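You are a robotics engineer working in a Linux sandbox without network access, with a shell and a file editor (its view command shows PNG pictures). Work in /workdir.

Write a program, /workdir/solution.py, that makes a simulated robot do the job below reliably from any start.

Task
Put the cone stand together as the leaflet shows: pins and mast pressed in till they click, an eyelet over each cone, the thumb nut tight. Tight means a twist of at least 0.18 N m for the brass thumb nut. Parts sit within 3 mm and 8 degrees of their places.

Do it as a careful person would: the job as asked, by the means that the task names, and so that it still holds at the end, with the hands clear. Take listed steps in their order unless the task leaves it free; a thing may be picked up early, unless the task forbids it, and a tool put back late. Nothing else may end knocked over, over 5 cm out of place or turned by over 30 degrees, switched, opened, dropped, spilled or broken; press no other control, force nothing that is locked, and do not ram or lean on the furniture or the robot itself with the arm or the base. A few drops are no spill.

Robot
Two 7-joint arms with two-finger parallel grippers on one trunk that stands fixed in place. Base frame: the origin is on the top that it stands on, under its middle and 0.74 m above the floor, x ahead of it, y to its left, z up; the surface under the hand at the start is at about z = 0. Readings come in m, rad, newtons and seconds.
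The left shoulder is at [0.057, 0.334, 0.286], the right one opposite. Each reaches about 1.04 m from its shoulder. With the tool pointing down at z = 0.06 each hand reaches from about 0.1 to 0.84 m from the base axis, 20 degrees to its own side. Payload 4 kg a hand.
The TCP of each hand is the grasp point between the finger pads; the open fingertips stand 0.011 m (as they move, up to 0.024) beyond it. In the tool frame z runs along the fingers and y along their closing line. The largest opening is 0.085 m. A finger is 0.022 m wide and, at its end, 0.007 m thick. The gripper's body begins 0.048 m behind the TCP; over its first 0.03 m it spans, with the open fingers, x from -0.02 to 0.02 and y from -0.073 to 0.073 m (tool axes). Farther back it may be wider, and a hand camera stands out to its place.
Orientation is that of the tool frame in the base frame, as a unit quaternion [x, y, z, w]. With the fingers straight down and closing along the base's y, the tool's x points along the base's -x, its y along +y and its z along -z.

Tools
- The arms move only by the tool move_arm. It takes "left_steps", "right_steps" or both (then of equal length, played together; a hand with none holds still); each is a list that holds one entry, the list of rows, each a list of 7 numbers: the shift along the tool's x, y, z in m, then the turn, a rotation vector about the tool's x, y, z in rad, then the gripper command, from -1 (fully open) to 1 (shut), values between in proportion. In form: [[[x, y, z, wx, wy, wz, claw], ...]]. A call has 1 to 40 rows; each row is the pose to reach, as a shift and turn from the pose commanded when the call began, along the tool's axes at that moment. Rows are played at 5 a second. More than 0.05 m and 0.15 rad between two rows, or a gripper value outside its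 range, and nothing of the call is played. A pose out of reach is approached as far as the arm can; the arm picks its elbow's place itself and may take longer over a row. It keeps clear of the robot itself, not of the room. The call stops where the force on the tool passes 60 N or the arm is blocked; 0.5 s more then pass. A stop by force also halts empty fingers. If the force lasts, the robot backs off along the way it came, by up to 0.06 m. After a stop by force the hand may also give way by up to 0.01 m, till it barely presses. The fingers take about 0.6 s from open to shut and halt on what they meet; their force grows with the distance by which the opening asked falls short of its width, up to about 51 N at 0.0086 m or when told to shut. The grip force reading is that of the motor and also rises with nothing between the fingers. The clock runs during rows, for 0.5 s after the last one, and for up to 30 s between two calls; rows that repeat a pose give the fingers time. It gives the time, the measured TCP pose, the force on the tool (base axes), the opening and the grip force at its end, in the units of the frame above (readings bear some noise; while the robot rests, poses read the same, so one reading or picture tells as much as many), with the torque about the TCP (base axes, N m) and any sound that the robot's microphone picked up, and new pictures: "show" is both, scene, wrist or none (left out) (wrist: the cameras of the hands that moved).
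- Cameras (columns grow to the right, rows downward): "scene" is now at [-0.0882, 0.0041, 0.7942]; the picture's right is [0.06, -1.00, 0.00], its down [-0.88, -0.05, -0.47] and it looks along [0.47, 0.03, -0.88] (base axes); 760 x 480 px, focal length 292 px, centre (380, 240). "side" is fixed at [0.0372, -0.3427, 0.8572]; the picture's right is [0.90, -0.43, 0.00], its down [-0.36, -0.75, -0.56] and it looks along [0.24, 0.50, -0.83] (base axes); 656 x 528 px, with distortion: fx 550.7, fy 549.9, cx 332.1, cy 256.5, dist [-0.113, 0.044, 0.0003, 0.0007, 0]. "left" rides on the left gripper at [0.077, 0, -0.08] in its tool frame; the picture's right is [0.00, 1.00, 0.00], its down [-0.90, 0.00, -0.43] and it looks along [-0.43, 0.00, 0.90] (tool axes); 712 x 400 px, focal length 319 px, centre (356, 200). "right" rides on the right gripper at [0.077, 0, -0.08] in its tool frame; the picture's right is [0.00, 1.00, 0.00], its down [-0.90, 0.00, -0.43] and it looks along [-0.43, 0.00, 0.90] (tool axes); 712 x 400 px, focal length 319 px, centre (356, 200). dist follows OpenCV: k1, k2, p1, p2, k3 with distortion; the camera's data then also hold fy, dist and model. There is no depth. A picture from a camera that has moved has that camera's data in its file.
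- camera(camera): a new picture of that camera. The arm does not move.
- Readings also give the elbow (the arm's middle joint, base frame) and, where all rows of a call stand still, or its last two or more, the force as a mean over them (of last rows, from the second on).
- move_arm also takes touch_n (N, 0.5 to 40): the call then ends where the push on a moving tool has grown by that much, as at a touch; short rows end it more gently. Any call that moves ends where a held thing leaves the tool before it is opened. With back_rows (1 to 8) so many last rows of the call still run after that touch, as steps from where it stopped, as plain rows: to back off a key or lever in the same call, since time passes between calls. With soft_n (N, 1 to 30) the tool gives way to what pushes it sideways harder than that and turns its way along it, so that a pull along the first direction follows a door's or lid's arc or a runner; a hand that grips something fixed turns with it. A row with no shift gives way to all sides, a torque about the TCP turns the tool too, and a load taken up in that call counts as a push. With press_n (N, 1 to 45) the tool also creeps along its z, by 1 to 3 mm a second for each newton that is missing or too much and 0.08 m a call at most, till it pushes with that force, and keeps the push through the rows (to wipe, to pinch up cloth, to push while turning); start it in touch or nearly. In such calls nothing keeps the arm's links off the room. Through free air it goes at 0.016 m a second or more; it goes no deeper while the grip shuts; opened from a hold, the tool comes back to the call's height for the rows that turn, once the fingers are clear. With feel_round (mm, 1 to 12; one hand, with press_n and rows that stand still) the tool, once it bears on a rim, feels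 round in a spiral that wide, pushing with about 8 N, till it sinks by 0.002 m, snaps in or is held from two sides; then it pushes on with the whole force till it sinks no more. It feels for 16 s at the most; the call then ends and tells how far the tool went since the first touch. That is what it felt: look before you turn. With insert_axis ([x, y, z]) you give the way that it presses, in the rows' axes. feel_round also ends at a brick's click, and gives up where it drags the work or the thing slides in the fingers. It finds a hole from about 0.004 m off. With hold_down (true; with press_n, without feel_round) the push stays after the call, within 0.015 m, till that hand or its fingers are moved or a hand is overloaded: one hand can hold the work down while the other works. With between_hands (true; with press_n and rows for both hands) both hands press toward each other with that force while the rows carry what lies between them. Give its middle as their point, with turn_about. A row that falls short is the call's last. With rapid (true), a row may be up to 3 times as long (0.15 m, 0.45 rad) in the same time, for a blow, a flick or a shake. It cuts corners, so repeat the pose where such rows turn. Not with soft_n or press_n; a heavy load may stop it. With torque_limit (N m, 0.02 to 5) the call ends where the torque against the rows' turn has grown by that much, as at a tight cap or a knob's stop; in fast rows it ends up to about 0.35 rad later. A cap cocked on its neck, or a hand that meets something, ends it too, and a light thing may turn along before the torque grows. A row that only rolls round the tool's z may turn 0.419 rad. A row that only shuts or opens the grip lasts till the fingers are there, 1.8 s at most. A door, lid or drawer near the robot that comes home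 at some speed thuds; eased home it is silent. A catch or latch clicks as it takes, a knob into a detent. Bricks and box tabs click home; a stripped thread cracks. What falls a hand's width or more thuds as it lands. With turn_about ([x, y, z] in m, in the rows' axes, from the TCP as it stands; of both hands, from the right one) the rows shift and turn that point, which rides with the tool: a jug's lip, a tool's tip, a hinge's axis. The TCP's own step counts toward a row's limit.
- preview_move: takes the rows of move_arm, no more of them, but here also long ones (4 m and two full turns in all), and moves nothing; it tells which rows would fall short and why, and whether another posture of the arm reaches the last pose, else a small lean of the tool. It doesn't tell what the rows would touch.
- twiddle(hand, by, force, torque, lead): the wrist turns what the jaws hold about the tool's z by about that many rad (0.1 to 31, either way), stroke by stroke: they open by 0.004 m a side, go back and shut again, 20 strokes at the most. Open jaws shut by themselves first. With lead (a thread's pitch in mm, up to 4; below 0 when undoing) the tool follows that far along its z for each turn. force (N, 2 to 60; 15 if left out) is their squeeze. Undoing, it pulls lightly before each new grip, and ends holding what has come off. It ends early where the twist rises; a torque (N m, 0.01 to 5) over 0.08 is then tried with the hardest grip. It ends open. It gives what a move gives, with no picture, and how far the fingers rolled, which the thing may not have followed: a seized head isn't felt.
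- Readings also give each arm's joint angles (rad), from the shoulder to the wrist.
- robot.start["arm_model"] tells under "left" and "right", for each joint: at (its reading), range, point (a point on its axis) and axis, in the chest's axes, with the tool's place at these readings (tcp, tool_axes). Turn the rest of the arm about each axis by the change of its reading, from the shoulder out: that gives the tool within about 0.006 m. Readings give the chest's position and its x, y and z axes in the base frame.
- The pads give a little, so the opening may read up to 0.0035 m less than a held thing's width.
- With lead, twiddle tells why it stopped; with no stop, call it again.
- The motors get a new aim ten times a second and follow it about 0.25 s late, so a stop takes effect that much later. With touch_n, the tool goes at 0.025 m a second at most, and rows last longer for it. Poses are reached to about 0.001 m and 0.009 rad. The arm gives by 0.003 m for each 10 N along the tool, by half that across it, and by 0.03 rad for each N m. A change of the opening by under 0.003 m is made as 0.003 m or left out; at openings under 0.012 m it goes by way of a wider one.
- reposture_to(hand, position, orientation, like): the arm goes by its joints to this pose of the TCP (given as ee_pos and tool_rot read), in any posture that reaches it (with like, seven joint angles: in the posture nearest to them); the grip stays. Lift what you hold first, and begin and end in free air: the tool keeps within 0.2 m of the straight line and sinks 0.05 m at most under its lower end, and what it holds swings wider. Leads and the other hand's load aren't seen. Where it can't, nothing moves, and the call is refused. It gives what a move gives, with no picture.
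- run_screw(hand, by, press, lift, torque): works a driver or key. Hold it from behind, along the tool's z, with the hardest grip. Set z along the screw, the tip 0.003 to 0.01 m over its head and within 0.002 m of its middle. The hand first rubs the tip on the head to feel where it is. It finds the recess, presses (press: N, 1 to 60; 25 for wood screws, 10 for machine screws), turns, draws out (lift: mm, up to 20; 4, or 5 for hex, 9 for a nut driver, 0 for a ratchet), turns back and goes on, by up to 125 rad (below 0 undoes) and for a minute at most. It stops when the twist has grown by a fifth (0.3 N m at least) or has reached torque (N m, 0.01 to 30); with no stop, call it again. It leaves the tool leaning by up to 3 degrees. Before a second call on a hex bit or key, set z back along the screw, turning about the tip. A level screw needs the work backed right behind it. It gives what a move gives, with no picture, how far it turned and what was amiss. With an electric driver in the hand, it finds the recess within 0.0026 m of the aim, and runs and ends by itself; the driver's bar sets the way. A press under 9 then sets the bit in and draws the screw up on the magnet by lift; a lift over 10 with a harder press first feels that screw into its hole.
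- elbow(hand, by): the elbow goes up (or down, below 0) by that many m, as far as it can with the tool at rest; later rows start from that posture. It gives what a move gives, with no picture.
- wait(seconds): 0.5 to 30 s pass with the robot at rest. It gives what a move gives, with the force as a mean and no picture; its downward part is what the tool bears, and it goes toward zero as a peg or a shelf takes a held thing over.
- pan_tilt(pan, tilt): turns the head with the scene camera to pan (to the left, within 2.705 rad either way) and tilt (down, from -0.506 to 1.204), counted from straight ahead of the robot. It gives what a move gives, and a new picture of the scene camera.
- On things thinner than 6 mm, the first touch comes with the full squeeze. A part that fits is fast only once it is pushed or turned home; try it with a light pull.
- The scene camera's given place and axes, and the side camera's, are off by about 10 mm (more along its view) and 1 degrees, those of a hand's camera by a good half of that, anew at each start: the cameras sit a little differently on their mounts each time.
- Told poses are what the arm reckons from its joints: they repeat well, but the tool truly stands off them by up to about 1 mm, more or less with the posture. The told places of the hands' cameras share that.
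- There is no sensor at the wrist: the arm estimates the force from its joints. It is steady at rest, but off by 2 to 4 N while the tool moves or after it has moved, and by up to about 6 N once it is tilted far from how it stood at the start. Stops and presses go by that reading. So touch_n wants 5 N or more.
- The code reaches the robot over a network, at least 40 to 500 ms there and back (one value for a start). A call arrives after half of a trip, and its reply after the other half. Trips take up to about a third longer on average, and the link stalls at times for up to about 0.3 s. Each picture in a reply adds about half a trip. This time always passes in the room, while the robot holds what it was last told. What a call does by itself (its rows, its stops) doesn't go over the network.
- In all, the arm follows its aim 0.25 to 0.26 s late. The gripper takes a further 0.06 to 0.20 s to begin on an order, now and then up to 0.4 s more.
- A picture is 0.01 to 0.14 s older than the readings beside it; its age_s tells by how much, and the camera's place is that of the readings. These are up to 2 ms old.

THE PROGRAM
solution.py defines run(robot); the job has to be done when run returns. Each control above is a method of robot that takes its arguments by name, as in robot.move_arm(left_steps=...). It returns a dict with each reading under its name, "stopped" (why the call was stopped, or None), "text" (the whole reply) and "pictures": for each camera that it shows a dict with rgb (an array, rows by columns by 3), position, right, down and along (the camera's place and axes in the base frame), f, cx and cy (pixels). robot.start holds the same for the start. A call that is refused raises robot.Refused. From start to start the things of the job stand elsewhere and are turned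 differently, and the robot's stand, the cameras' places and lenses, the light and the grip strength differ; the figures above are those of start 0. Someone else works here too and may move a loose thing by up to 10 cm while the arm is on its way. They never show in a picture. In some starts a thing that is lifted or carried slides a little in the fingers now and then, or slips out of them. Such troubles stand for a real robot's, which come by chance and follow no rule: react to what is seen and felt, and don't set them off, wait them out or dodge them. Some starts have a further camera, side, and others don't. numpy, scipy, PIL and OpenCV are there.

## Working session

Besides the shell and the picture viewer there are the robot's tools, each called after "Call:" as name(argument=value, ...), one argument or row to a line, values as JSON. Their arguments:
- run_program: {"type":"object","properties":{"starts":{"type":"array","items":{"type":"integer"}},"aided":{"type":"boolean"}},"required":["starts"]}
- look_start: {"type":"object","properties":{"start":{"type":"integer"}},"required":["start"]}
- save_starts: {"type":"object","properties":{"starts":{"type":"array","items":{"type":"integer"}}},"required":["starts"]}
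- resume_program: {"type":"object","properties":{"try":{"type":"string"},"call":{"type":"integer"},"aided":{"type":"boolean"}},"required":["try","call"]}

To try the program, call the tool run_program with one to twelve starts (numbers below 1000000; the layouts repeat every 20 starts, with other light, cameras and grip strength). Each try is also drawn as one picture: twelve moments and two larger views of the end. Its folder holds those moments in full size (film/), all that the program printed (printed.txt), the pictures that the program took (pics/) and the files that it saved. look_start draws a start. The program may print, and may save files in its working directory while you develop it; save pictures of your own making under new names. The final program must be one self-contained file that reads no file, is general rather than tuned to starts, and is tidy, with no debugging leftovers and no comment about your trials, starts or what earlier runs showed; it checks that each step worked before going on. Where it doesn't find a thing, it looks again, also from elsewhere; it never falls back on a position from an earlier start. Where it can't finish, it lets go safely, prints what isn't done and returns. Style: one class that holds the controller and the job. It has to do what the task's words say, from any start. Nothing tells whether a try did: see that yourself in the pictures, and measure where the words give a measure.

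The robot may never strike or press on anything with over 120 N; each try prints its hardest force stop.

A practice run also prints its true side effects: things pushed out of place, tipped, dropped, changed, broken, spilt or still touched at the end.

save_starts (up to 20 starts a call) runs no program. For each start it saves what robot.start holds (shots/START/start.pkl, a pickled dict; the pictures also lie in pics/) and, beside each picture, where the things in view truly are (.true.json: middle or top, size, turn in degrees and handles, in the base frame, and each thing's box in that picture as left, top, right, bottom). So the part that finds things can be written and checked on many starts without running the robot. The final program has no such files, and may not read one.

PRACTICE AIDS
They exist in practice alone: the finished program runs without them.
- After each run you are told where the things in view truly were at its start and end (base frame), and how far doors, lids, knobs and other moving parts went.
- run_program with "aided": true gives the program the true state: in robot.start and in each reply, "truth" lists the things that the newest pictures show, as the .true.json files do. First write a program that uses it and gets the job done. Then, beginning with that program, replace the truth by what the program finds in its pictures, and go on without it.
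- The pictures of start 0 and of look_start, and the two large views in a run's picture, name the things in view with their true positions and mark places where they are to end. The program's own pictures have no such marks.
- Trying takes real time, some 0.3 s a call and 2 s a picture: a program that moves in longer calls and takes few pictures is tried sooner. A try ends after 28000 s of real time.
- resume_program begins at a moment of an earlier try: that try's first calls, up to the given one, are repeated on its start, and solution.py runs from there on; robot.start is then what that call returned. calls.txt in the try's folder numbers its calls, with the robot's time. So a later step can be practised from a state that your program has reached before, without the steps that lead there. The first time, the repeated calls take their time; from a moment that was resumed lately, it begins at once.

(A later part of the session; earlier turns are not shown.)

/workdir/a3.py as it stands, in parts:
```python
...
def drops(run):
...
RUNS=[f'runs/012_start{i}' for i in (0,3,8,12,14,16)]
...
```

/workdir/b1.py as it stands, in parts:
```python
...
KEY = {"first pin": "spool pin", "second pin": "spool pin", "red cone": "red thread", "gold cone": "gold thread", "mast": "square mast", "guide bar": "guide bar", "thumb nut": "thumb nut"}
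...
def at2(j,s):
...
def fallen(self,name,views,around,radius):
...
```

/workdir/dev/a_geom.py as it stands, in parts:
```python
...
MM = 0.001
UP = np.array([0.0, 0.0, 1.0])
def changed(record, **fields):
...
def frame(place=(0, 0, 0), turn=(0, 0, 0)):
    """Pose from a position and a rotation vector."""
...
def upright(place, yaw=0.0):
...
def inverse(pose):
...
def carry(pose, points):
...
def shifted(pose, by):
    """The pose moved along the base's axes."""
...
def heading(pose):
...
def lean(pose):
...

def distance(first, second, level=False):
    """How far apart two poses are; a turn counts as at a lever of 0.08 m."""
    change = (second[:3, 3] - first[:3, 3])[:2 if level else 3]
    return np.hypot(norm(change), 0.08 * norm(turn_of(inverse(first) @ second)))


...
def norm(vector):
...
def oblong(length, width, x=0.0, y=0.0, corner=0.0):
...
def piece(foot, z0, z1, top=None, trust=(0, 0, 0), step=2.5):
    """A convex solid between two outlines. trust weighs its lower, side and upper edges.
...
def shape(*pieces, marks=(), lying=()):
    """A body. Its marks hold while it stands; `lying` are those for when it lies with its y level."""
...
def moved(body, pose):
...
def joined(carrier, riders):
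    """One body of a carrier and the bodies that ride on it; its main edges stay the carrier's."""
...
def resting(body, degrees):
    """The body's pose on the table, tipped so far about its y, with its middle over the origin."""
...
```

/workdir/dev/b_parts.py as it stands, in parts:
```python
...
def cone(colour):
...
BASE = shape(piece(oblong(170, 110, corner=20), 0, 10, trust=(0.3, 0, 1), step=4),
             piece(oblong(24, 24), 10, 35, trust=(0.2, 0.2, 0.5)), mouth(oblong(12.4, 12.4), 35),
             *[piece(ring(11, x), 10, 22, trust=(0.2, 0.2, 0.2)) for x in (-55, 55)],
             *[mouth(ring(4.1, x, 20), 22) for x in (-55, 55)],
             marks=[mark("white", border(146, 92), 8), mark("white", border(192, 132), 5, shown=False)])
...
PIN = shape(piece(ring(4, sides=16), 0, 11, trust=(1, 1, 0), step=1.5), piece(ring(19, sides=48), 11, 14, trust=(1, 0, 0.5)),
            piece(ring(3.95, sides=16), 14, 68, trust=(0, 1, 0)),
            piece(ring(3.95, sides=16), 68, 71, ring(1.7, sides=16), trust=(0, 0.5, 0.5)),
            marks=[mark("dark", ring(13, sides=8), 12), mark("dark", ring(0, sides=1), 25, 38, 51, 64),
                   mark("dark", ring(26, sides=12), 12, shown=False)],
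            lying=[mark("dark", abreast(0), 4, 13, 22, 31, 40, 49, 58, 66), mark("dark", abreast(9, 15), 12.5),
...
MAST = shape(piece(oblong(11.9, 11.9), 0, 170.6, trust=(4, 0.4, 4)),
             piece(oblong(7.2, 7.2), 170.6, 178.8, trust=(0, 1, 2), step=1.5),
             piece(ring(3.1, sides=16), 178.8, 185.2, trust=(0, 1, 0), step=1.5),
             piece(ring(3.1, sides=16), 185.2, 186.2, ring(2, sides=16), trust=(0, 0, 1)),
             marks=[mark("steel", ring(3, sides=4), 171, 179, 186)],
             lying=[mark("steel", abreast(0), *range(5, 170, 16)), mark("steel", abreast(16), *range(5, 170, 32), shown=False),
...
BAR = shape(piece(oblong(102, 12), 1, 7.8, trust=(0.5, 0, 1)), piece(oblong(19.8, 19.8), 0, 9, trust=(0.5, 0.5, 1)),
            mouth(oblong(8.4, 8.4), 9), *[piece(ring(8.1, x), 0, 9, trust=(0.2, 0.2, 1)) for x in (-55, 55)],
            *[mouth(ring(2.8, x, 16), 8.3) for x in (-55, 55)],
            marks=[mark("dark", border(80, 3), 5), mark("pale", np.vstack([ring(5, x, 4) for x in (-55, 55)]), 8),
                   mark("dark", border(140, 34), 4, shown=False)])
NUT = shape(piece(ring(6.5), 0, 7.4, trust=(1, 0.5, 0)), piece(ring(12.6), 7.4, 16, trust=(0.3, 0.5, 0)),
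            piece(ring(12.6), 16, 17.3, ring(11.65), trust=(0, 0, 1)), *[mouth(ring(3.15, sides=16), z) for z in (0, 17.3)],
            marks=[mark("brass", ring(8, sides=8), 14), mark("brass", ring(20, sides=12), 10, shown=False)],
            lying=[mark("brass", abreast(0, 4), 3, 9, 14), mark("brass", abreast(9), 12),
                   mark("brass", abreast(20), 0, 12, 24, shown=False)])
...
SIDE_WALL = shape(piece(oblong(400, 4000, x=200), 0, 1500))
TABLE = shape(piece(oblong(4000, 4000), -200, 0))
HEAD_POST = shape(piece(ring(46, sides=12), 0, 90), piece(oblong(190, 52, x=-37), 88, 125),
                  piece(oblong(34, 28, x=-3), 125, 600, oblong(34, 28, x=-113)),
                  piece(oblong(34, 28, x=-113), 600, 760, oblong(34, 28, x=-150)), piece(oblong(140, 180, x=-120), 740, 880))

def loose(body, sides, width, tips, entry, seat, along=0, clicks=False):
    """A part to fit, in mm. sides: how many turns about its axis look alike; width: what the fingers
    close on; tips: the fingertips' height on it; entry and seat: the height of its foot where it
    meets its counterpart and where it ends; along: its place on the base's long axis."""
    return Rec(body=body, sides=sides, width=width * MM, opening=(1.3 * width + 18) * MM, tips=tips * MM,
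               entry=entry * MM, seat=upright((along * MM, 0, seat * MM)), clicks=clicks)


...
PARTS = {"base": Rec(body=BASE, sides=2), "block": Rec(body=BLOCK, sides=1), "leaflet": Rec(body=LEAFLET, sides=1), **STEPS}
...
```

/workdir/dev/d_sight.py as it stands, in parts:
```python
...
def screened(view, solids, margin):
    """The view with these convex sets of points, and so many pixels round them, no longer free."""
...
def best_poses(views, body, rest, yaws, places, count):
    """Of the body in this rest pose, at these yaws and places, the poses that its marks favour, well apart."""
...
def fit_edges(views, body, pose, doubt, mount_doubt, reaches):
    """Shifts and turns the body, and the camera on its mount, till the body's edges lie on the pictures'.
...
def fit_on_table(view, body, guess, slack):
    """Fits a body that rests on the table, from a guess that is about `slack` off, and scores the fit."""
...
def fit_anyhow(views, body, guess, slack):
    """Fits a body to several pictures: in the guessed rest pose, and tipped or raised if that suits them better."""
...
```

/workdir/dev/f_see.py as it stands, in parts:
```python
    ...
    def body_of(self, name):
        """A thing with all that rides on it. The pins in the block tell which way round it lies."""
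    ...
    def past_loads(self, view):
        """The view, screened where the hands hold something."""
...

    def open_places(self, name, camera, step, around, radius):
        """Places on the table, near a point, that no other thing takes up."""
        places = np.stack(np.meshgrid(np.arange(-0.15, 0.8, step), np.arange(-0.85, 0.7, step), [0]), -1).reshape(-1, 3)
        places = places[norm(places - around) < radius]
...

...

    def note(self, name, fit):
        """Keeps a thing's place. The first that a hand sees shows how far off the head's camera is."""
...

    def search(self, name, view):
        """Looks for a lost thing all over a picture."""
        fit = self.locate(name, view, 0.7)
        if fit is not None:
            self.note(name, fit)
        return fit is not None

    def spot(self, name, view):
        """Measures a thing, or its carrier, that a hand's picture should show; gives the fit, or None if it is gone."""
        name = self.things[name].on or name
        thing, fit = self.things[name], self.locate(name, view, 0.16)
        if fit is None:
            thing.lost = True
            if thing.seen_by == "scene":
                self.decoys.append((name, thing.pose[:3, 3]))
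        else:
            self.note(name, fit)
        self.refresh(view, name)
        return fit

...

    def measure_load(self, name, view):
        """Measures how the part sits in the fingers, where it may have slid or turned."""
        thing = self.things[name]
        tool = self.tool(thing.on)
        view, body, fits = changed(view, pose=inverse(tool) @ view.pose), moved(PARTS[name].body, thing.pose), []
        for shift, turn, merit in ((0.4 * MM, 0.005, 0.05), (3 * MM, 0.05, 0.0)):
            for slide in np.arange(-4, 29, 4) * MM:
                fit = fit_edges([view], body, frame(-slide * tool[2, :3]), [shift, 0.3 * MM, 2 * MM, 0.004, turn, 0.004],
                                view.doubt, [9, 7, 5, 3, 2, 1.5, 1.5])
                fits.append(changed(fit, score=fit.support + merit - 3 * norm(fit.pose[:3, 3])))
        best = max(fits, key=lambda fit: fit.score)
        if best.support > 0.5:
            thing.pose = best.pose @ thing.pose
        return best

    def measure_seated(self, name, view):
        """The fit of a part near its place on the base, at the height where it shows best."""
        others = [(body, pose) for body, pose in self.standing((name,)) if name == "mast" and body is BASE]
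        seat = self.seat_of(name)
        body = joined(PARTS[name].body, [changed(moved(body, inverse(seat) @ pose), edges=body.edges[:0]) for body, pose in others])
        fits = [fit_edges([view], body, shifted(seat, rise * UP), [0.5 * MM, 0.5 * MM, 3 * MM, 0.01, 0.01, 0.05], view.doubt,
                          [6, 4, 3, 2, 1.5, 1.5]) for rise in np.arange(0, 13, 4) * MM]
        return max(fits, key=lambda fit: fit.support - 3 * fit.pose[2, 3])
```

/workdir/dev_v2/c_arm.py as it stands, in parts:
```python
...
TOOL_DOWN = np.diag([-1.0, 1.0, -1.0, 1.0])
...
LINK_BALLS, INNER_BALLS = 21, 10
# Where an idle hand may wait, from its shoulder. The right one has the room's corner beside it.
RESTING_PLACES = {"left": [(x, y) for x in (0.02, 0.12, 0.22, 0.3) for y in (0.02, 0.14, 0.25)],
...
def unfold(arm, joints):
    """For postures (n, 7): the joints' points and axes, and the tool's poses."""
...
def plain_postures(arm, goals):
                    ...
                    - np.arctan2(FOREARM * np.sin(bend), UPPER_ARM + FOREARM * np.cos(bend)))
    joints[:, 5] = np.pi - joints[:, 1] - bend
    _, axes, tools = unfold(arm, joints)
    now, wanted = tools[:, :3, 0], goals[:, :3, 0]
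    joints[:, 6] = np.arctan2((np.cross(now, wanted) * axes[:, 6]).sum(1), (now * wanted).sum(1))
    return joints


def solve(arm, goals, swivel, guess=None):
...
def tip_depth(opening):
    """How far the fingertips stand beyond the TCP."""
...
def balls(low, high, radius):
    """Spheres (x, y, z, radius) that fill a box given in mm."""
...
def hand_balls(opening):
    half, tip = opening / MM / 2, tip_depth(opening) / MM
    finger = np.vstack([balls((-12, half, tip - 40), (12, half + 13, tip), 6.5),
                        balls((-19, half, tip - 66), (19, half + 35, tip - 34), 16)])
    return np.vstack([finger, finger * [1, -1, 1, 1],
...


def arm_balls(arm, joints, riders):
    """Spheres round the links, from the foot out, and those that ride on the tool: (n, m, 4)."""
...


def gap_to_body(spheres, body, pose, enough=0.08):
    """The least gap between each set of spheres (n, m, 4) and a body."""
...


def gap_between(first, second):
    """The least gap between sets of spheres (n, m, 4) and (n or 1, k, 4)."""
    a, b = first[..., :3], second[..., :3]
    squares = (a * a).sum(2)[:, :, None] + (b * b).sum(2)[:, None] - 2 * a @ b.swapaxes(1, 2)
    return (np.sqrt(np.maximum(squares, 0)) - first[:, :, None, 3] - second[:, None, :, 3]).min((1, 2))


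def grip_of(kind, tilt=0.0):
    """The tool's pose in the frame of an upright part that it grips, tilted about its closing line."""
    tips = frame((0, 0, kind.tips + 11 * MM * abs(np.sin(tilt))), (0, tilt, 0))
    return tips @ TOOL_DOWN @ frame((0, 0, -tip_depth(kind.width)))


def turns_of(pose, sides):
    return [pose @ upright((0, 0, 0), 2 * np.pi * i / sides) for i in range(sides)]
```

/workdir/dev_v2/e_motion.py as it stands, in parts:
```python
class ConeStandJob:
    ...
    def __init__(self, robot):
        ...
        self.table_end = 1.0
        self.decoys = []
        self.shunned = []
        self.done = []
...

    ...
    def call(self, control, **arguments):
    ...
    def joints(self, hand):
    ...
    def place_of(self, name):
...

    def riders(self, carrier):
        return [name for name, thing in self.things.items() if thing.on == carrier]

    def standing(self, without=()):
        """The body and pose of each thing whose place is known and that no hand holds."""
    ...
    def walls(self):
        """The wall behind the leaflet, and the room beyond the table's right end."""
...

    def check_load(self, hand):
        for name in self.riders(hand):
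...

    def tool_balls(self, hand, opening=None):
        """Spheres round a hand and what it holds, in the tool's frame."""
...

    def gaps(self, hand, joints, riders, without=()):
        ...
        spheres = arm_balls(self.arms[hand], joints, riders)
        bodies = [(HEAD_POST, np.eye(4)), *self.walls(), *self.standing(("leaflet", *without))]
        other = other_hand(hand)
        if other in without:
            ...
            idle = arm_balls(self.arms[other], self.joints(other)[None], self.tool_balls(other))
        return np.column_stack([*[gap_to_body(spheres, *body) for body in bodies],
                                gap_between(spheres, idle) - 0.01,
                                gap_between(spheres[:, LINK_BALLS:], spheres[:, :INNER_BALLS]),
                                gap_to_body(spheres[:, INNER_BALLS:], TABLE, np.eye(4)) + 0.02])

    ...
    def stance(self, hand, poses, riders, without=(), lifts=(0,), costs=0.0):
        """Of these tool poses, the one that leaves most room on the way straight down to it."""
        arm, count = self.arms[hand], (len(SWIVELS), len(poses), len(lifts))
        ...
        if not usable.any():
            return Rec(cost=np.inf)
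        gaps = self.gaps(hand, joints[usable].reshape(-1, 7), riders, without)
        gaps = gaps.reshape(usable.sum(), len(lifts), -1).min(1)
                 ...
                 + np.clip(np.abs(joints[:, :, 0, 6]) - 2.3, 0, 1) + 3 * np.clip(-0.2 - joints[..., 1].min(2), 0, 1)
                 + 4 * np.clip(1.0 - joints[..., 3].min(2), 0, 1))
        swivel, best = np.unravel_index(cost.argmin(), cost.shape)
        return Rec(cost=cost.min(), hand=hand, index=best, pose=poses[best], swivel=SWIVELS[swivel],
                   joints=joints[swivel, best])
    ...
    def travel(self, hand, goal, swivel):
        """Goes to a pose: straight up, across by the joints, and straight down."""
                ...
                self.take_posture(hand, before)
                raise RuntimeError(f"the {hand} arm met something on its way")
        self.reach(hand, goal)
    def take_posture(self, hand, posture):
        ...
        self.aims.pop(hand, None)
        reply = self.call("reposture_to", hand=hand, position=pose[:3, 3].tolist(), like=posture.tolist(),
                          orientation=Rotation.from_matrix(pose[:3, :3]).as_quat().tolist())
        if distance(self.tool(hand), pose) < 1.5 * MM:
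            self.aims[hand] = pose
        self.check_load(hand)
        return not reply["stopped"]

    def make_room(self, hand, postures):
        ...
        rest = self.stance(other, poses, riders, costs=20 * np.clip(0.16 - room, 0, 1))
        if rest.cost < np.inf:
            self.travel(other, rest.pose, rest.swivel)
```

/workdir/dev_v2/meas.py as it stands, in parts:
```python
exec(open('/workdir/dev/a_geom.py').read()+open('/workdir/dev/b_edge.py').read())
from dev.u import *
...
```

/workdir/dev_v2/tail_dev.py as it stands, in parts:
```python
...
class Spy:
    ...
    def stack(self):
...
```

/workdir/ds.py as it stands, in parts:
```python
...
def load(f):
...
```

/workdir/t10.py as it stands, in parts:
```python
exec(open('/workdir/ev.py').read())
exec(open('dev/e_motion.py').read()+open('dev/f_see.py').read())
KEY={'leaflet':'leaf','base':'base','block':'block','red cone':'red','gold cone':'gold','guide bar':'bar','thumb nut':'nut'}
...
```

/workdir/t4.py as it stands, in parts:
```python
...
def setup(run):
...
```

```bash
cd /workdir && python3 - <<'E'
# ---------------- geometry
p='dev/a_geom.py';s=open(p).read()
s=s.replace('''def distance(''','''def levelled(pose):
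    """The pose turned about its z till its y is level."""
    return pose @ upright((0, 0, 0), np.arctan2(-pose[2, 1], -pose[2, 0]))


def distance(''')
open(p,'w').write(s)

# ---------------- parts
p='dev/b_parts.py';s=open(p).read()
a=s.index('def loose(');b=s.index('PARTS =')
s=s[:a]+'''def loose(body, sides, tips, entry, seat, most_tilt, holds, leans, set_downs, along=0, clicks=False):
    """A part to fit, in mm and degrees.

    sides: how many turns about its axis look alike. tips: the fingertips' height on it in the grip for
    fitting, which may be tilted by most_tilt. entry, seat: the height of its foot where it meets its
    counterpart and where it ends. holds: where else it can be pinched (x, z, width), the best first.
    leans: how it may be tipped after a fall. set_downs: how it may be tipped when it is put on the
    table, the best first. along: its place on the base's long axis.
    """
    width = holds[0][2]
    return Rec(body=body, sides=sides, tips=tips * MM, width=width * MM, opening=(1.3 * width + 18) * MM,
               entry=entry * MM, seat=upright((along * MM, 0, seat * MM)), most_tilt=np.radians(most_tilt),
               holds=np.array(holds) * MM, leans=leans, set_downs=set_downs, clicks=clicks)


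def pin_step(along):
    return loose(PIN, ROUND, tips=16, entry=23, seat=12, most_tilt=16, holds=[(0, 36, 8), (0, 48, 8), (0, 60, 8)],
                 leans=(0, 34, 90, 105.5, 120), set_downs=(34, 105.5), along=along, clicks=True)


def cone_step(colour, along):
    return loose(cone(colour), ROUND, tips=20, entry=83, seat=26, most_tilt=32, holds=[(0, 34, 34), (0, 46, 32), (0, 23, 36)],
                 leans=(0, 85, 97, 110, 180), set_downs=(0, 15, 97), along=along)


ROUND = 24
STEPS = {
    "first pin": pin_step(-55),
    "second pin": pin_step(55),
    "red cone": cone_step("red", -55),
    "gold cone": cone_step("gold", 55),
    "mast": loose(MAST, 4, tips=126, entry=35, seat=11, most_tilt=6, holds=[(0, 135, 12), (0, 105, 12), (0, 75, 12)],
                  leans=(0, 70, 82, 90, 98, 110), set_downs=(0, 90), clicks=True),
    "guide bar": loose(BAR, 2, tips=1.5, entry=197, seat=181.5, most_tilt=32,
                       holds=[(0, 5, 20), (30, 5, 12), (-30, 5, 12), (55, 5, 16), (-55, 5, 16)], leans=(0,), set_downs=(0,)),
    "thumb nut": loose(NUT, ROUND, tips=6, entry=197, seat=190.5, most_tilt=4, holds=[(0, 12, 25)],
                       leans=(0, 53, 90, 180), set_downs=(0, 15, 53, 90, 105, 180)),
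}
'''+s[b:]
open(p,'w').write(s)

# ---------------- arm
p='dev/c_arm.py';s=open(p).read()
s=s.replace('''    joints[:, 5] = np.pi - joints[:, 1] - bend
''','''    _, axes, tools = unfold(arm, joints)
    pitching = np.cross(axes[:, 5], tools[:, :3, 2])
    ahead, down, aside = [(goals[:, :3, 2] * axis).sum(1) for axis in (tools[:, :3, 2], pitching, np.cross(axes[:, 4], pitching))]
    way = np.where(np.abs(np.arctan2(aside, down)) < 2.0, 1, -1)
    joints[:, 4], joints[:, 5] = np.arctan2(way * aside, way * down), np.arctan2(way * np.hypot(down, aside), ahead)
''')
s=s.replace('''    finger = np.vstack([balls((-12, half, tip - 40), (12, half + 13, tip), 6.5),
''','''    finger = np.vstack([[(x * MM, (half + y) * MM, tip * MM, 0) for x in (-11, 11) for y in (0, 7)],
                        balls((-12, half, tip - 16), (12, half + 8, tip), 4), balls((-12, half, tip - 40), (12, half + 13, tip - 10), 6.5),
''')
a=s.index('def arm_balls');b=s.index('def gap_to_body')
s=s[:a]+'''def carried_balls(tools, spheres):
    """Spheres that ride on the tool, at each of its poses: (n, m, 4)."""
    places = spheres[:, :3] @ tools[:, :3, :3].swapaxes(1, 2) + tools[:, None, :3, 3]
    return np.concatenate([places, np.tile(spheres[:, 3:], (len(tools), 1, 1))], 2)


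def arm_balls(arm, joints, riders):
    """Spheres round the links, from the foot out, and those that ride on the tool: (n, m, 4)."""
    points, _, tools = unfold(arm, joints)
    line = [points[:, 0] * [1, 1, 0.2], points[:, 1], points[:, 3], points[:, 5], points[:, 6]]
    links = np.stack([a + t * (b - a) for a, b, count in zip(line, line[1:], (4, 8, 6, 3))
                      for t in np.arange(count) / count], 1)
    radii = np.r_[[0.052] * 4, [0.062] * 2, [0.052] * 5, [0.062] * 3, [0.05] * 6, 0.046]
    return np.concatenate([np.concatenate([links, np.tile(radii[:, None], (len(joints), 1, 1))], 2), carried_balls(tools, riders)], 1)


def gap_to_table(spheres):
    """The least gap under each set of spheres (n, m, 4); the bulky ones keep some more."""
    return (spheres[..., 2] - spheres[..., 3] - 6 * MM * (spheres[..., 3] > 8 * MM)).min(1)


'''+s[b:]
s=s.replace('''    a, b = first[..., :3], second[..., :3]
''','''    first, second = np.float32(first), np.float32(second)
    a, b = first[..., :3], second[..., :3]
''')
s=s.replace('''def turns_of(''','''def pinch(hold, tilt, spot):
    """The tool's pose in a part's frame, with that spot of the pads (x, back from the tips) on a hold."""
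    return frame((hold[0], 0, hold[1]), (0, tilt, 0)) @ TOOL_DOWN @ frame((-spot[0], 0, spot[1] - tip_depth(hold[2])))


def turns_of(''')
s=s.replace('''def grip_of(kind, tilt=0.0):
    """The tool's pose in the frame of an upright part that it grips, tilted about its closing line."""
    tips = frame((0, 0, kind.tips + 11 * MM * abs(np.sin(tilt))), (0, tilt, 0))
    return tips @ TOOL_DOWN @ frame((0, 0, -tip_depth(kind.width)))''','''def fitting_grip(part, tilt):
    """The tool's pose in the frame of a part that it is to fit, tilted about its closing line."""
    return pinch((0, part.tips + 11 * MM * abs(np.sin(tilt)), part.width), tilt, (0, 0))''')
s=s.replace('''# Where an idle''','''# Spots on the pads that may bear on a part (x, back from the tips), the surest first.
PAD_SPOTS = np.array([(0, 10), (0, 7), (4, 6), (-4, 6), (0, 3.5), (4, 3), (-4, 3), (7.5, 3), (-7.5, 3)]) * MM
# Where an idle''')
open(p,'w').write(s)
p='dev/b_parts.py';s=open(p).read()
s=s.replace("TABLE = shape(piece(oblong(4000, 4000), -200, 0))\n","")
open(p,'w').write(s)

# ---------------- motion
p='dev/e_motion.py';s=open(p).read()
s=s.replace('''        self.decoys = []
''','''        self.fallen = set()
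        self.decoys = []
''')
a=s.index('    def check_load');b=s.index('    def tool_balls')
s=s[:a]+'''    def obstacles(self, without=()):
        return [(HEAD_POST, np.eye(4)), *self.walls(), *self.standing(("leaflet", *without))]

    def lose(self, name):
        """From now on the part may lie anywhere and any way up."""
        self.things[name] = Rec(on=None, pose=self.place_of(name), lost=True)
        self.fallen.add(name)

    def check_load(self, hand):
        for name in self.riders(hand):
            if self.state[hand + "_width"] < 0.6 * self.things[name].width:
                self.lose(name)
                raise RuntimeError(f"the {name} slipped out of the fingers")

'''+s[b:]
s=s.replace('''        bodies = [(HEAD_POST, np.eye(4)), *self.walls(), *self.standing(("leaflet", *without))]
''','')
s=s.replace("for body in bodies],\n                                gap_between(spheres, idle)","for body in self.obstacles(without)],\n                                gap_between(spheres, idle)")
s=s.replace("gap_to_body(spheres[:, INNER_BALLS:], TABLE, np.eye(4)) + 0.02])","gap_to_table(spheres[:, INNER_BALLS:])])")
s=s.replace('''        """Of these tool poses, the one that leaves most room on the way straight down to it."""''','''        """Of these tool poses, the one that leaves most room on the way straight down to it, and the cost of each."""''')
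s=s.replace('''            return Rec(cost=np.inf)
        gaps =''','''            return Rec(cost=np.inf, each=np.full(len(poses), np.inf))
        gaps =''')
s=s.replace('''                 + 4 * np.clip(1.0 - joints[..., 3].min(2), 0, 1))''','''                 + 4 * np.clip(1.0 - joints[..., 3].min(2), 0, 1) + 6 * np.clip(0.35 - np.abs(joints[..., 5]).min(2), 0, 1))''')
s=s.replace('''Rec(cost=cost.min(), hand=hand,''','''Rec(cost=cost.min(), each=cost.min(0), hand=hand,''')
s=s.replace('''        reply = self.call("reposture_to", hand=hand, position=pose[:3, 3].tolist(), like=posture.tolist(),
                          orientation=Rotation.from_matrix(pose[:3, :3]).as_quat().tolist())
''','''        try:
            reply = self.call("reposture_to", hand=hand, position=pose[:3, 3].tolist(), like=posture.tolist(),
                              orientation=Rotation.from_matrix(pose[:3, :3]).as_quat().tolist())
        except RuntimeError:
            return False
''')
s=s.replace('''f"the {hand} arm met something on its way"''','''f"the {hand} arm didn't get through"''')
s=s.replace('''        if rest.cost < np.inf:
            self.travel(other, rest.pose, rest.swivel)''','''        if rest.cost < np.inf and distance(rest.pose, self.tool(other)) > 0.02:
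            self.travel(other, rest.pose, rest.swivel)''')
open(p,'w').write(s)

# ---------------- seeing
p='dev/f_see.py';s=open(p).read()
a=s.index('    def open_places');b=s.index('    def note(')
s=s[:a]+'''    def open_places(self, name, step, around, radius, bodies, shun_decoys):
        """Places on the table, near a point, that none of these bodies takes up."""
        places = np.stack(np.meshgrid(np.arange(-0.15, 0.8, step), np.arange(-0.85, 0.7, step), [0]), -1).reshape(-1, 3)
        places = places[norm(places[:, :2] - around[:2]) < radius]
        for place in [place for decoy, place in self.decoys if decoy == name and shun_decoys]:
            places = places[norm(places[:, :2] - place[:2]) > 0.02]
        for body, pose in bodies:
            places = places[gap_to_body(low_points(places), body, pose) > 2 * MM]
        return places

    def locate(self, name, view, radius):
        """The best fit of a thing in the picture, within `radius` of where it was last; None without a good one."""
        part, thing, body, view = PARTS[name], self.things[name], self.body_of(name), self.past_loads(view)
        fits = []
        if not thing.lost:
            fit = fit_on_table(view, body, thing.pose, 5 * MM)
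            if fit.support > 0.55 and fit.colour > 0.15 and fit.share > 0.12:
                if fit.support > 0.7:
                    return fit
                fits.append(changed(fit, score=fit.score + 0.1))
        last = next((pose for pose in (thing.pose, self.things["base"].pose) if pose is not None), frame((0.25, 0, 0)))
        if name not in self.fallen:
            step = np.clip(body.radius / 14, 4 * MM, 0.014)
            span = np.pi / 2 if thing.pose is not None else np.pi / part.sides
            yaws = [0] if part.sides == ROUND else heading(last) + np.arange(-span, span, 1.3 * step / body.radius)
            others = self.standing((name, *self.riders(name))) + self.walls()[:name != "leaflet"]
            places = self.open_places(name, step, last[:3, 3], radius, others, view.camera == "scene")
            for guess in best_poses([view], body, np.eye(4), yaws, places, 4):
                fit = fit_on_table(view, body, guess, 1.5 * step)
                if fit.support > 0.55 and fit.score > 0.33 and fit.share > 0.3:
                    fits.append(fit)
        return max(fits, key=lambda fit: fit.score - 0.6 * norm(fit.pose[:2, 3] - last[:2, 3]), default=None)

    def locate_fallen(self, name, views, radius):
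        """The best fit in these pictures of a part that may lie any way up, on the table, the base or the block."""
        part, last = STEPS[name], self.middle_of(name)
        hiding = [carry(pose, solid.corners) for body, pose in self.standing((name, "base", "block", "leaflet")) for solid in body.solids]
        views = [screened(view, hiding, 2) for view in views]
        step = np.clip(part.body.radius / 14, 4 * MM, 6 * MM)
        floors = [self.open_places(name, step, last, radius, self.walls()[:1], len(views) == 1)]
        for carrier, heights in FLOORS.items():
            over = gap_to_body(low_points(floors[0]), PARTS[carrier].body, self.place_of(carrier)) < 5 * MM
            floors += [floors[0][over] + height * MM * UP for height in heights[:len(views)]]
        fits = []
        for degrees in part.leans:
            sides, body = part.sides if degrees % 180 == 0 else 1, part.body
            yaws = [0] if sides == ROUND else np.arange(0, 2 * np.pi / sides, min(1.3 * step / body.radius, 0.4))
            if degrees == 0:
                body = changed(body, edges=body.edges[body.edges[:, 2] > 0], main_edges=body.edges[body.edges[:, 2] > 0])
            for guess in best_poses(views, body, resting(body, degrees), yaws, np.vstack(floors), 7):
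                fit = fit_anyhow(views, body, guess, 1.5 * step)
                fit.score -= 0.3 * norm(carry(fit.pose, body.middle)[:2] - last[:2])
                if fit.share > 0.3 and carry(fit.pose, body.corners)[:, 2].min() > -4 * MM:
                    fits.append(fit)
        return max(fits, key=lambda fit: fit.score, default=Rec(score=0.0))

'''+s[b:]
a=s.index('    def search(');b=s.index('    def spot(')
s=s[:a]+s[b:]
s=s.replace('''        """Measures a thing, or its carrier, that a hand's picture should show; gives the fit, or None if it is gone."""''','''        """Measures a thing, or its carrier, that a hand's picture should show; gives the fit, or None if it doesn't show."""''')
s=s.replace('''        if fit is None:
            thing.lost = True
            if thing.seen_by == "scene":
                self.decoys.append((name, thing.pose[:3, 3]))
        else:
            self.note(name, fit)
''','''        if fit is not None:
            self.note(name, fit)
        elif name not in self.fallen:
            thing.lost = True
            if thing.seen_by == "scene":
                self.decoys.append((name, thing.pose[:3, 3]))
''')
a=s.index('    def measure_load')
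s=s[:a]+'''    def measure_load(self, name, view):
        """Measures how the part sits in the fingers, where it may have slid or swung; tells whether it shows."""
        thing = self.things[name]
        tool, pads = self.tool(thing.on), frame((0, 0, tip_depth(thing.width) - 0.01))
        view, body, fits = changed(view, pose=inverse(tool) @ view.pose), moved(PARTS[name].body, thing.pose), []
        trials = [(0, 0.4 * MM, 0.005, 0.05), (0, 3 * MM, 0.05, 0.0)]
        for swing, shift, turn, merit in trials + [(swing, 3 * MM, 0.1, -0.08) for swing in (0.2, -0.2, 0.45, -0.45, 0.7, -0.7)]:
            if swing and max(fit.score for fit in fits) > 0.72:
                break
            for slide in np.arange(-4, 29, 4) * MM:
                guess = shifted(pads @ frame(turn=(0, swing, 0)) @ inverse(pads), -slide * tool[2, :3])
                fit = fit_edges([view], body, guess, [shift, 0.3 * MM, 2 * MM, 0.004, turn, 0.004], view.doubt, [9, 7, 5, 3, 2, 1.5, 1.5])
                fits.append(changed(fit, score=fit.support + merit - 3 * norm(fit.pose[:3, 3])))
        best = max(fits, key=lambda fit: fit.score)
        if best.support > 0.45:
            thing.pose = best.pose @ thing.pose
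        return best.support > 0.45

    def measure_seated(self, name, view):
        """The fit of a part on its way into its place on the base, at the height where it shows best."""
        part, seat = STEPS[name], self.seat_of(name)
        socket = [changed(moved(BASE, inverse(part.seat)), edges=BASE.edges[:0])] if name == "mast" else []
        fits = [fit_edges([view], joined(part.body, socket), shifted(seat, rise * UP), [0.5 * MM, 0.5 * MM, 3 * MM, 0.01, 0.01, 0.05],
                          view.doubt, [6, 4, 3, 2, 1.5, 1.5]) for rise in np.arange(0, 21, 4) * MM]
        return max(fits, key=lambda fit: fit.support - 3 * fit.pose[2, 3])
'''
open(p,'w').write(s)
p='dev/b_parts.py';s=open(p).read()
s+='''# The heights in mm at which a fallen part may come to rest on a carrier, or in its holes.
FLOORS = {"base": (10, 22, 35), "block": (32, 21, 8)}
'''
open(p,'w').write(s)
p='dev/c_arm.py';s=open(p).read()
s=s.replace('''def gap_to_table(''','''def low_points(places):
    """Each of these places on the table as a set of one sphere, just over it and without size."""
    return np.c_[places + 8 * MM * UP, np.zeros(len(places))][:, None]


def gap_to_table(''')
open(p,'w').write(s)
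p='dev/e_motion.py';s=open(p).read()
s=s.replace('''    def riders(''','''    def middle_of(self, name):
        return carry(self.place_of(name), PARTS[name].body.middle)

    def seat_of(self, name):
        return self.place_of("base") @ STEPS[name].seat

    def riders(''')
open(p,'w').write(s)
E
cat > b5.py <<'E'
exec(open('b1.py').read().split("if __name__")[0])
for run in RUNS:
    j=setup(run)
    for name,c,tilt,n in drops(run):
        if not any(a in name for a in sys.argv[1].split(',')): continue
        out=[]
        for k in (0,-1,1):
            s=load(f'{run}/shot{n+k:03d}.pkl')
            if not s['tag'].endswith('collect/look'): continue
            v=at2(j,s);t0=time.time()
            f=j.locate_fallen(name,[v],0.7)
            ts=[t for t in s['truth'] if KEY[name] in t['name']]
            if not f.score or not ts: out.append('none');continue
            cc=carry(f.pose,STEPS[name].body.middle);t=min(ts,key=lambda t:norm(cc-t['centre']))
            out.append(f"{norm((cc-t['centre'])[:2])*1e3:4.0f}mm {np.degrees(lean(f.pose)):3.0f}/{t['tilt']:3d} s{f.support:.2f} c{f.colour:.2f} ={f.score:.2f} {time.time()-t0:.0f}s")
        print(f'{run[14:]:2s} {name:10s}',' | '.join(out))
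E
python3 b5.py pin,nut,cone,mast,bar
```

```text
0  first pin   521mm 106/  0 s0.73 c0.80 =0.57 1s |    0mm 106/ 94 s0.77 c0.85 =0.74 0s |    1mm  90/ 94 s0.84 c0.58 =0.71 0s
0  second pin   12mm  34/117 s0.80 c0.53 =0.68 1s |    2mm 120/117 s0.87 c0.99 =0.89 1s |    1mm  90/ 94 s0.88 c0.89 =0.86 0s
0  red cone      8mm  97/ 97 s0.89 c0.99 =0.90 0s |    4mm 110/ 97 s0.64 c0.51 =0.54 0s |    1mm  97/ 97 s0.73 c0.82 =0.70 0s
0  gold cone     7mm   0/  0 s0.78 c0.77 =0.75 1s |    1mm   0/  0 s0.87 c0.60 =0.78 0s |    1mm   0/  0 s0.91 c0.63 =0.82 0s
0  mast         29mm  70/ 90 s0.67 c0.41 =0.53 4s |    6mm 110/ 90 s0.68 c0.50 =0.56 3s |   19mm  98/ 90 s0.55 c0.68 =0.51 2s
0  guide bar     6mm   0/  0 s0.81 c1.00 =0.85 0s |    2mm   0/  0 s0.75 c0.78 =0.73 0s |    1mm   0/  0 s0.73 c0.85 =0.73 0s
0  thumb nut     5mm   0/180 s0.80 c1.00 =0.82 0s |    1mm   0/180 s0.64 c1.00 =0.65 0s |    2mm   0/180 s0.69 c0.99 =0.71 0s
3  first pin   308mm 120/105 s0.56 c0.98 =0.47 1s |    0mm 106/105 s0.82 c0.40 =0.62 0s |    0mm 106/105 s0.89 c0.88 =0.86 0s
3  second pin    8mm  34/ 34 s0.91 c0.69 =0.82 1s |    1mm  34/ 34 s0.79 c0.84 =0.75 0s |    0mm 106/105 s0.80 c0.72 =0.71 0s
3  red cone      8mm 110/108 s0.76 c1.00 =0.78 0s |    0mm 110/108 s0.72 c0.67 =0.65 0s |    1mm 110/108 s0.71 c1.00 =0.73 0s
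3  gold cone   778mm 180/ 97 s0.61 c0.13 =0.18 0s |  284mm  97/ 97 s0.06 c0.03 =-0.05 0s |    1mm  97/ 97 s0.65 c0.69 =0.51 0s
3  mast         31mm  98/ 90 s0.66 c0.67 =0.60 3s |    1mm  98/ 90 s0.87 c0.87 =0.84 2s |    2mm  90/ 90 s0.65 c0.87 =0.63 2s
3  guide bar     6mm   0/  0 s0.74 c0.96 =0.77 0s |    1mm   0/  0 s0.72 c0.99 =0.76 0s |    1mm   0/  0 s0.73 c0.97 =0.76 0s
3  thumb nut     9mm   0/  0 s0.78 c1.00 =0.81 0s |    1mm   0/  0 s0.91 c1.00 =0.95 0s |    0mm   0/  0 s0.91 c1.00 =0.95 0s
8  first pin    11mm 106/105 s0.78 c0.57 =0.65 1s |    2mm 106/105 s0.74 c0.53 =0.60 1s
8  second pin    7mm  34/  0 s0.76 c0.81 =0.75 1s |  309mm  34/  0 s0.54 c0.09 =0.19 0s
8  red cone     12mm  97/ 97 s0.94 c0.48 =0.75 0s |    1mm  97/ 97 s0.78 c1.00 =0.78 0s |    1mm  97/ 97 s0.75 c0.87 =0.71 0s
8  gold cone     4mm  97/ 97 s0.75 c0.83 =0.72 0s |    5mm  97/ 97 s0.56 c1.00 =0.58 0s |    2mm  85/ 97 s0.66 c1.00 =0.68 0s
8  mast         52mm 110/  0 s0.70 c0.79 =0.67 3s |  213mm   0/  0 s0.32 c0.78 =0.27 2s |   25mm   0/  0 s0.31 c0.83 =0.32 2s
8  guide bar    10mm   0/180 s0.86 c0.89 =0.86 0s |    1mm   0/180 s0.80 c0.99 =0.83 0s |    1mm   0/180 s0.82 c0.99 =0.85 0s
8  thumb nut    11mm  90/  0 s0.79 c0.65 =0.73 0s |    1mm   0/  0 s0.91 c1.00 =0.95 0s |    1mm   0/  0 s0.88 c1.00 =0.92 0s
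12 first pin    22mm 106/105 s0.54 c0.55 =0.43 1s |    1mm 106/105 s0.87 c0.31 =0.59 0s |    0mm 106/105 s0.84 c0.96 =0.82 0s
12 second pin   28mm 106/105 s0.56 c0.57 =0.43 1s |    1mm 106/105 s0.71 c0.65 =0.62 0s |    1mm 106/105 s0.87 c0.74 =0.76 0s
12 red cone      2mm  85/ 97 s0.86 c0.94 =0.86 0s |    5mm 110/ 97 s0.63 c0.39 =0.49 0s |    3mm 110/ 97 s0.61 c1.00 =0.62 0s
12 gold cone     6mm   0/  0 s0.75 c0.61 =0.68 1s |   15mm  85/  0 s0.38 c0.23 =0.27 0s |    0mm   0/  0 s0.79 c0.32 =0.59 0s
12 mast          7mm  90/ 90 s0.65 c0.83 =0.62 3s |    1mm  90/ 90 s0.87 c0.98 =0.87 2s |    1mm  90/ 90 s0.61 c0.98 =0.61 2s
12 guide bar    13mm   0/  0 s0.81 c0.91 =0.83 0s |   21mm   0/  0 s0.36 c0.67 =0.35 0s |   26mm   0/  0 s0.24 c0.52 =0.22 0s
12 thumb nut     5mm  90/ 52 s0.76 c0.89 =0.77 0s |    3mm  90/ 52 s0.62 c1.00 =0.66 0s |    3mm  90/ 52 s0.66 c1.00 =0.69 0s
14 first pin   328mm 106/105 s0.55 c0.79 =0.46 1s |    1mm 106/105 s0.77 c0.64 =0.68 1s |    1mm 106/105 s0.93 c0.57 =0.78 0s
14 second pin   21mm  34/ 34 s0.63 c0.27 =0.44 1s |    1mm  34/ 34 s0.81 c0.94 =0.82 0s |    3mm  34/ 34 s0.73 c0.92 =0.74 0s
14 red cone      9mm  85/ 97 s0.84 c0.84 =0.75 1s |    4mm 110/ 97 s0.46 c0.92 =0.41 0s |    1mm  97/ 97 s0.59 c0.87 =0.53 0s
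14 gold cone    11mm  97/ 84 s0.76 c1.00 =0.77 1s |    2mm  85/ 84 s0.74 c1.00 =0.75 0s |    2mm  85/ 84 s0.74 c1.00 =0.75 0s
14 mast         78mm 110/  0 s0.47 c0.35 =0.35 4s |   15mm  90/  0 s0.37 c0.28 =0.27 3s |    6mm   0/  0 s0.68 c0.54 =0.59 2s
14 guide bar    10mm   0/  6 s0.74 c0.99 =0.76 0s |    2mm   0/  6 s0.86 c0.87 =0.84 0s |    2mm   0/  6 s0.81 c0.73 =0.75 0s
14 thumb nut     4mm   0/  0 s0.85 c1.00 =0.88 0s |   66mm  90/  0 s0.61 c0.81 =0.59 0s |   38mm  90/  0 s0.24 c0.91 =0.26 0s
16 first pin    11mm  34/ 34 s0.84 c0.99 =0.87 0s |    1mm  34/ 34 s0.87 c0.99 =0.91 0s |    1mm  34/ 34 s0.82 c0.83 =0.81 0s
16 second pin   10mm 106/105 s0.88 c0.38 =0.61 0s |    3mm 106/105 s0.83 c0.62 =0.73 0s |    2mm 106/105 s0.86 c0.66 =0.73 0s
16 red cone      5mm 110/ 97 s0.90 c0.98 =0.91 0s |    0mm 110/ 97 s0.66 c0.97 =0.67 0s |    0mm  97/ 97 s0.87 c0.83 =0.84 0s
16 gold cone    15mm  85/ 97 s0.70 c0.88 =0.69 0s |    1mm  97/ 97 s0.72 c0.97 =0.73 0s |    1mm  97/ 97 s0.88 c1.00 =0.90 0s
16 mast        215mm 110/  0 s0.56 c0.29 =0.35 3s |   41mm   0/  0 s0.23 c1.00 =0.26 2s |    1mm   0/  0 s0.85 c0.75 =0.81 2s
16 guide bar     6mm   0/  0 s0.81 c0.95 =0.83 0s |    2mm   0/  0 s0.68 c0.65 =0.63 0s |    3mm   0/  0 s0.64 c0.67 =0.60 0s
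16 thumb nut    10mm  90/ 90 s0.76 c0.82 =0.74 0s |    0mm  90/ 90 s0.78 c0.95 =0.79 0s |    4mm 180/ 90 s0.66 c0.73 =0.62 0s
```

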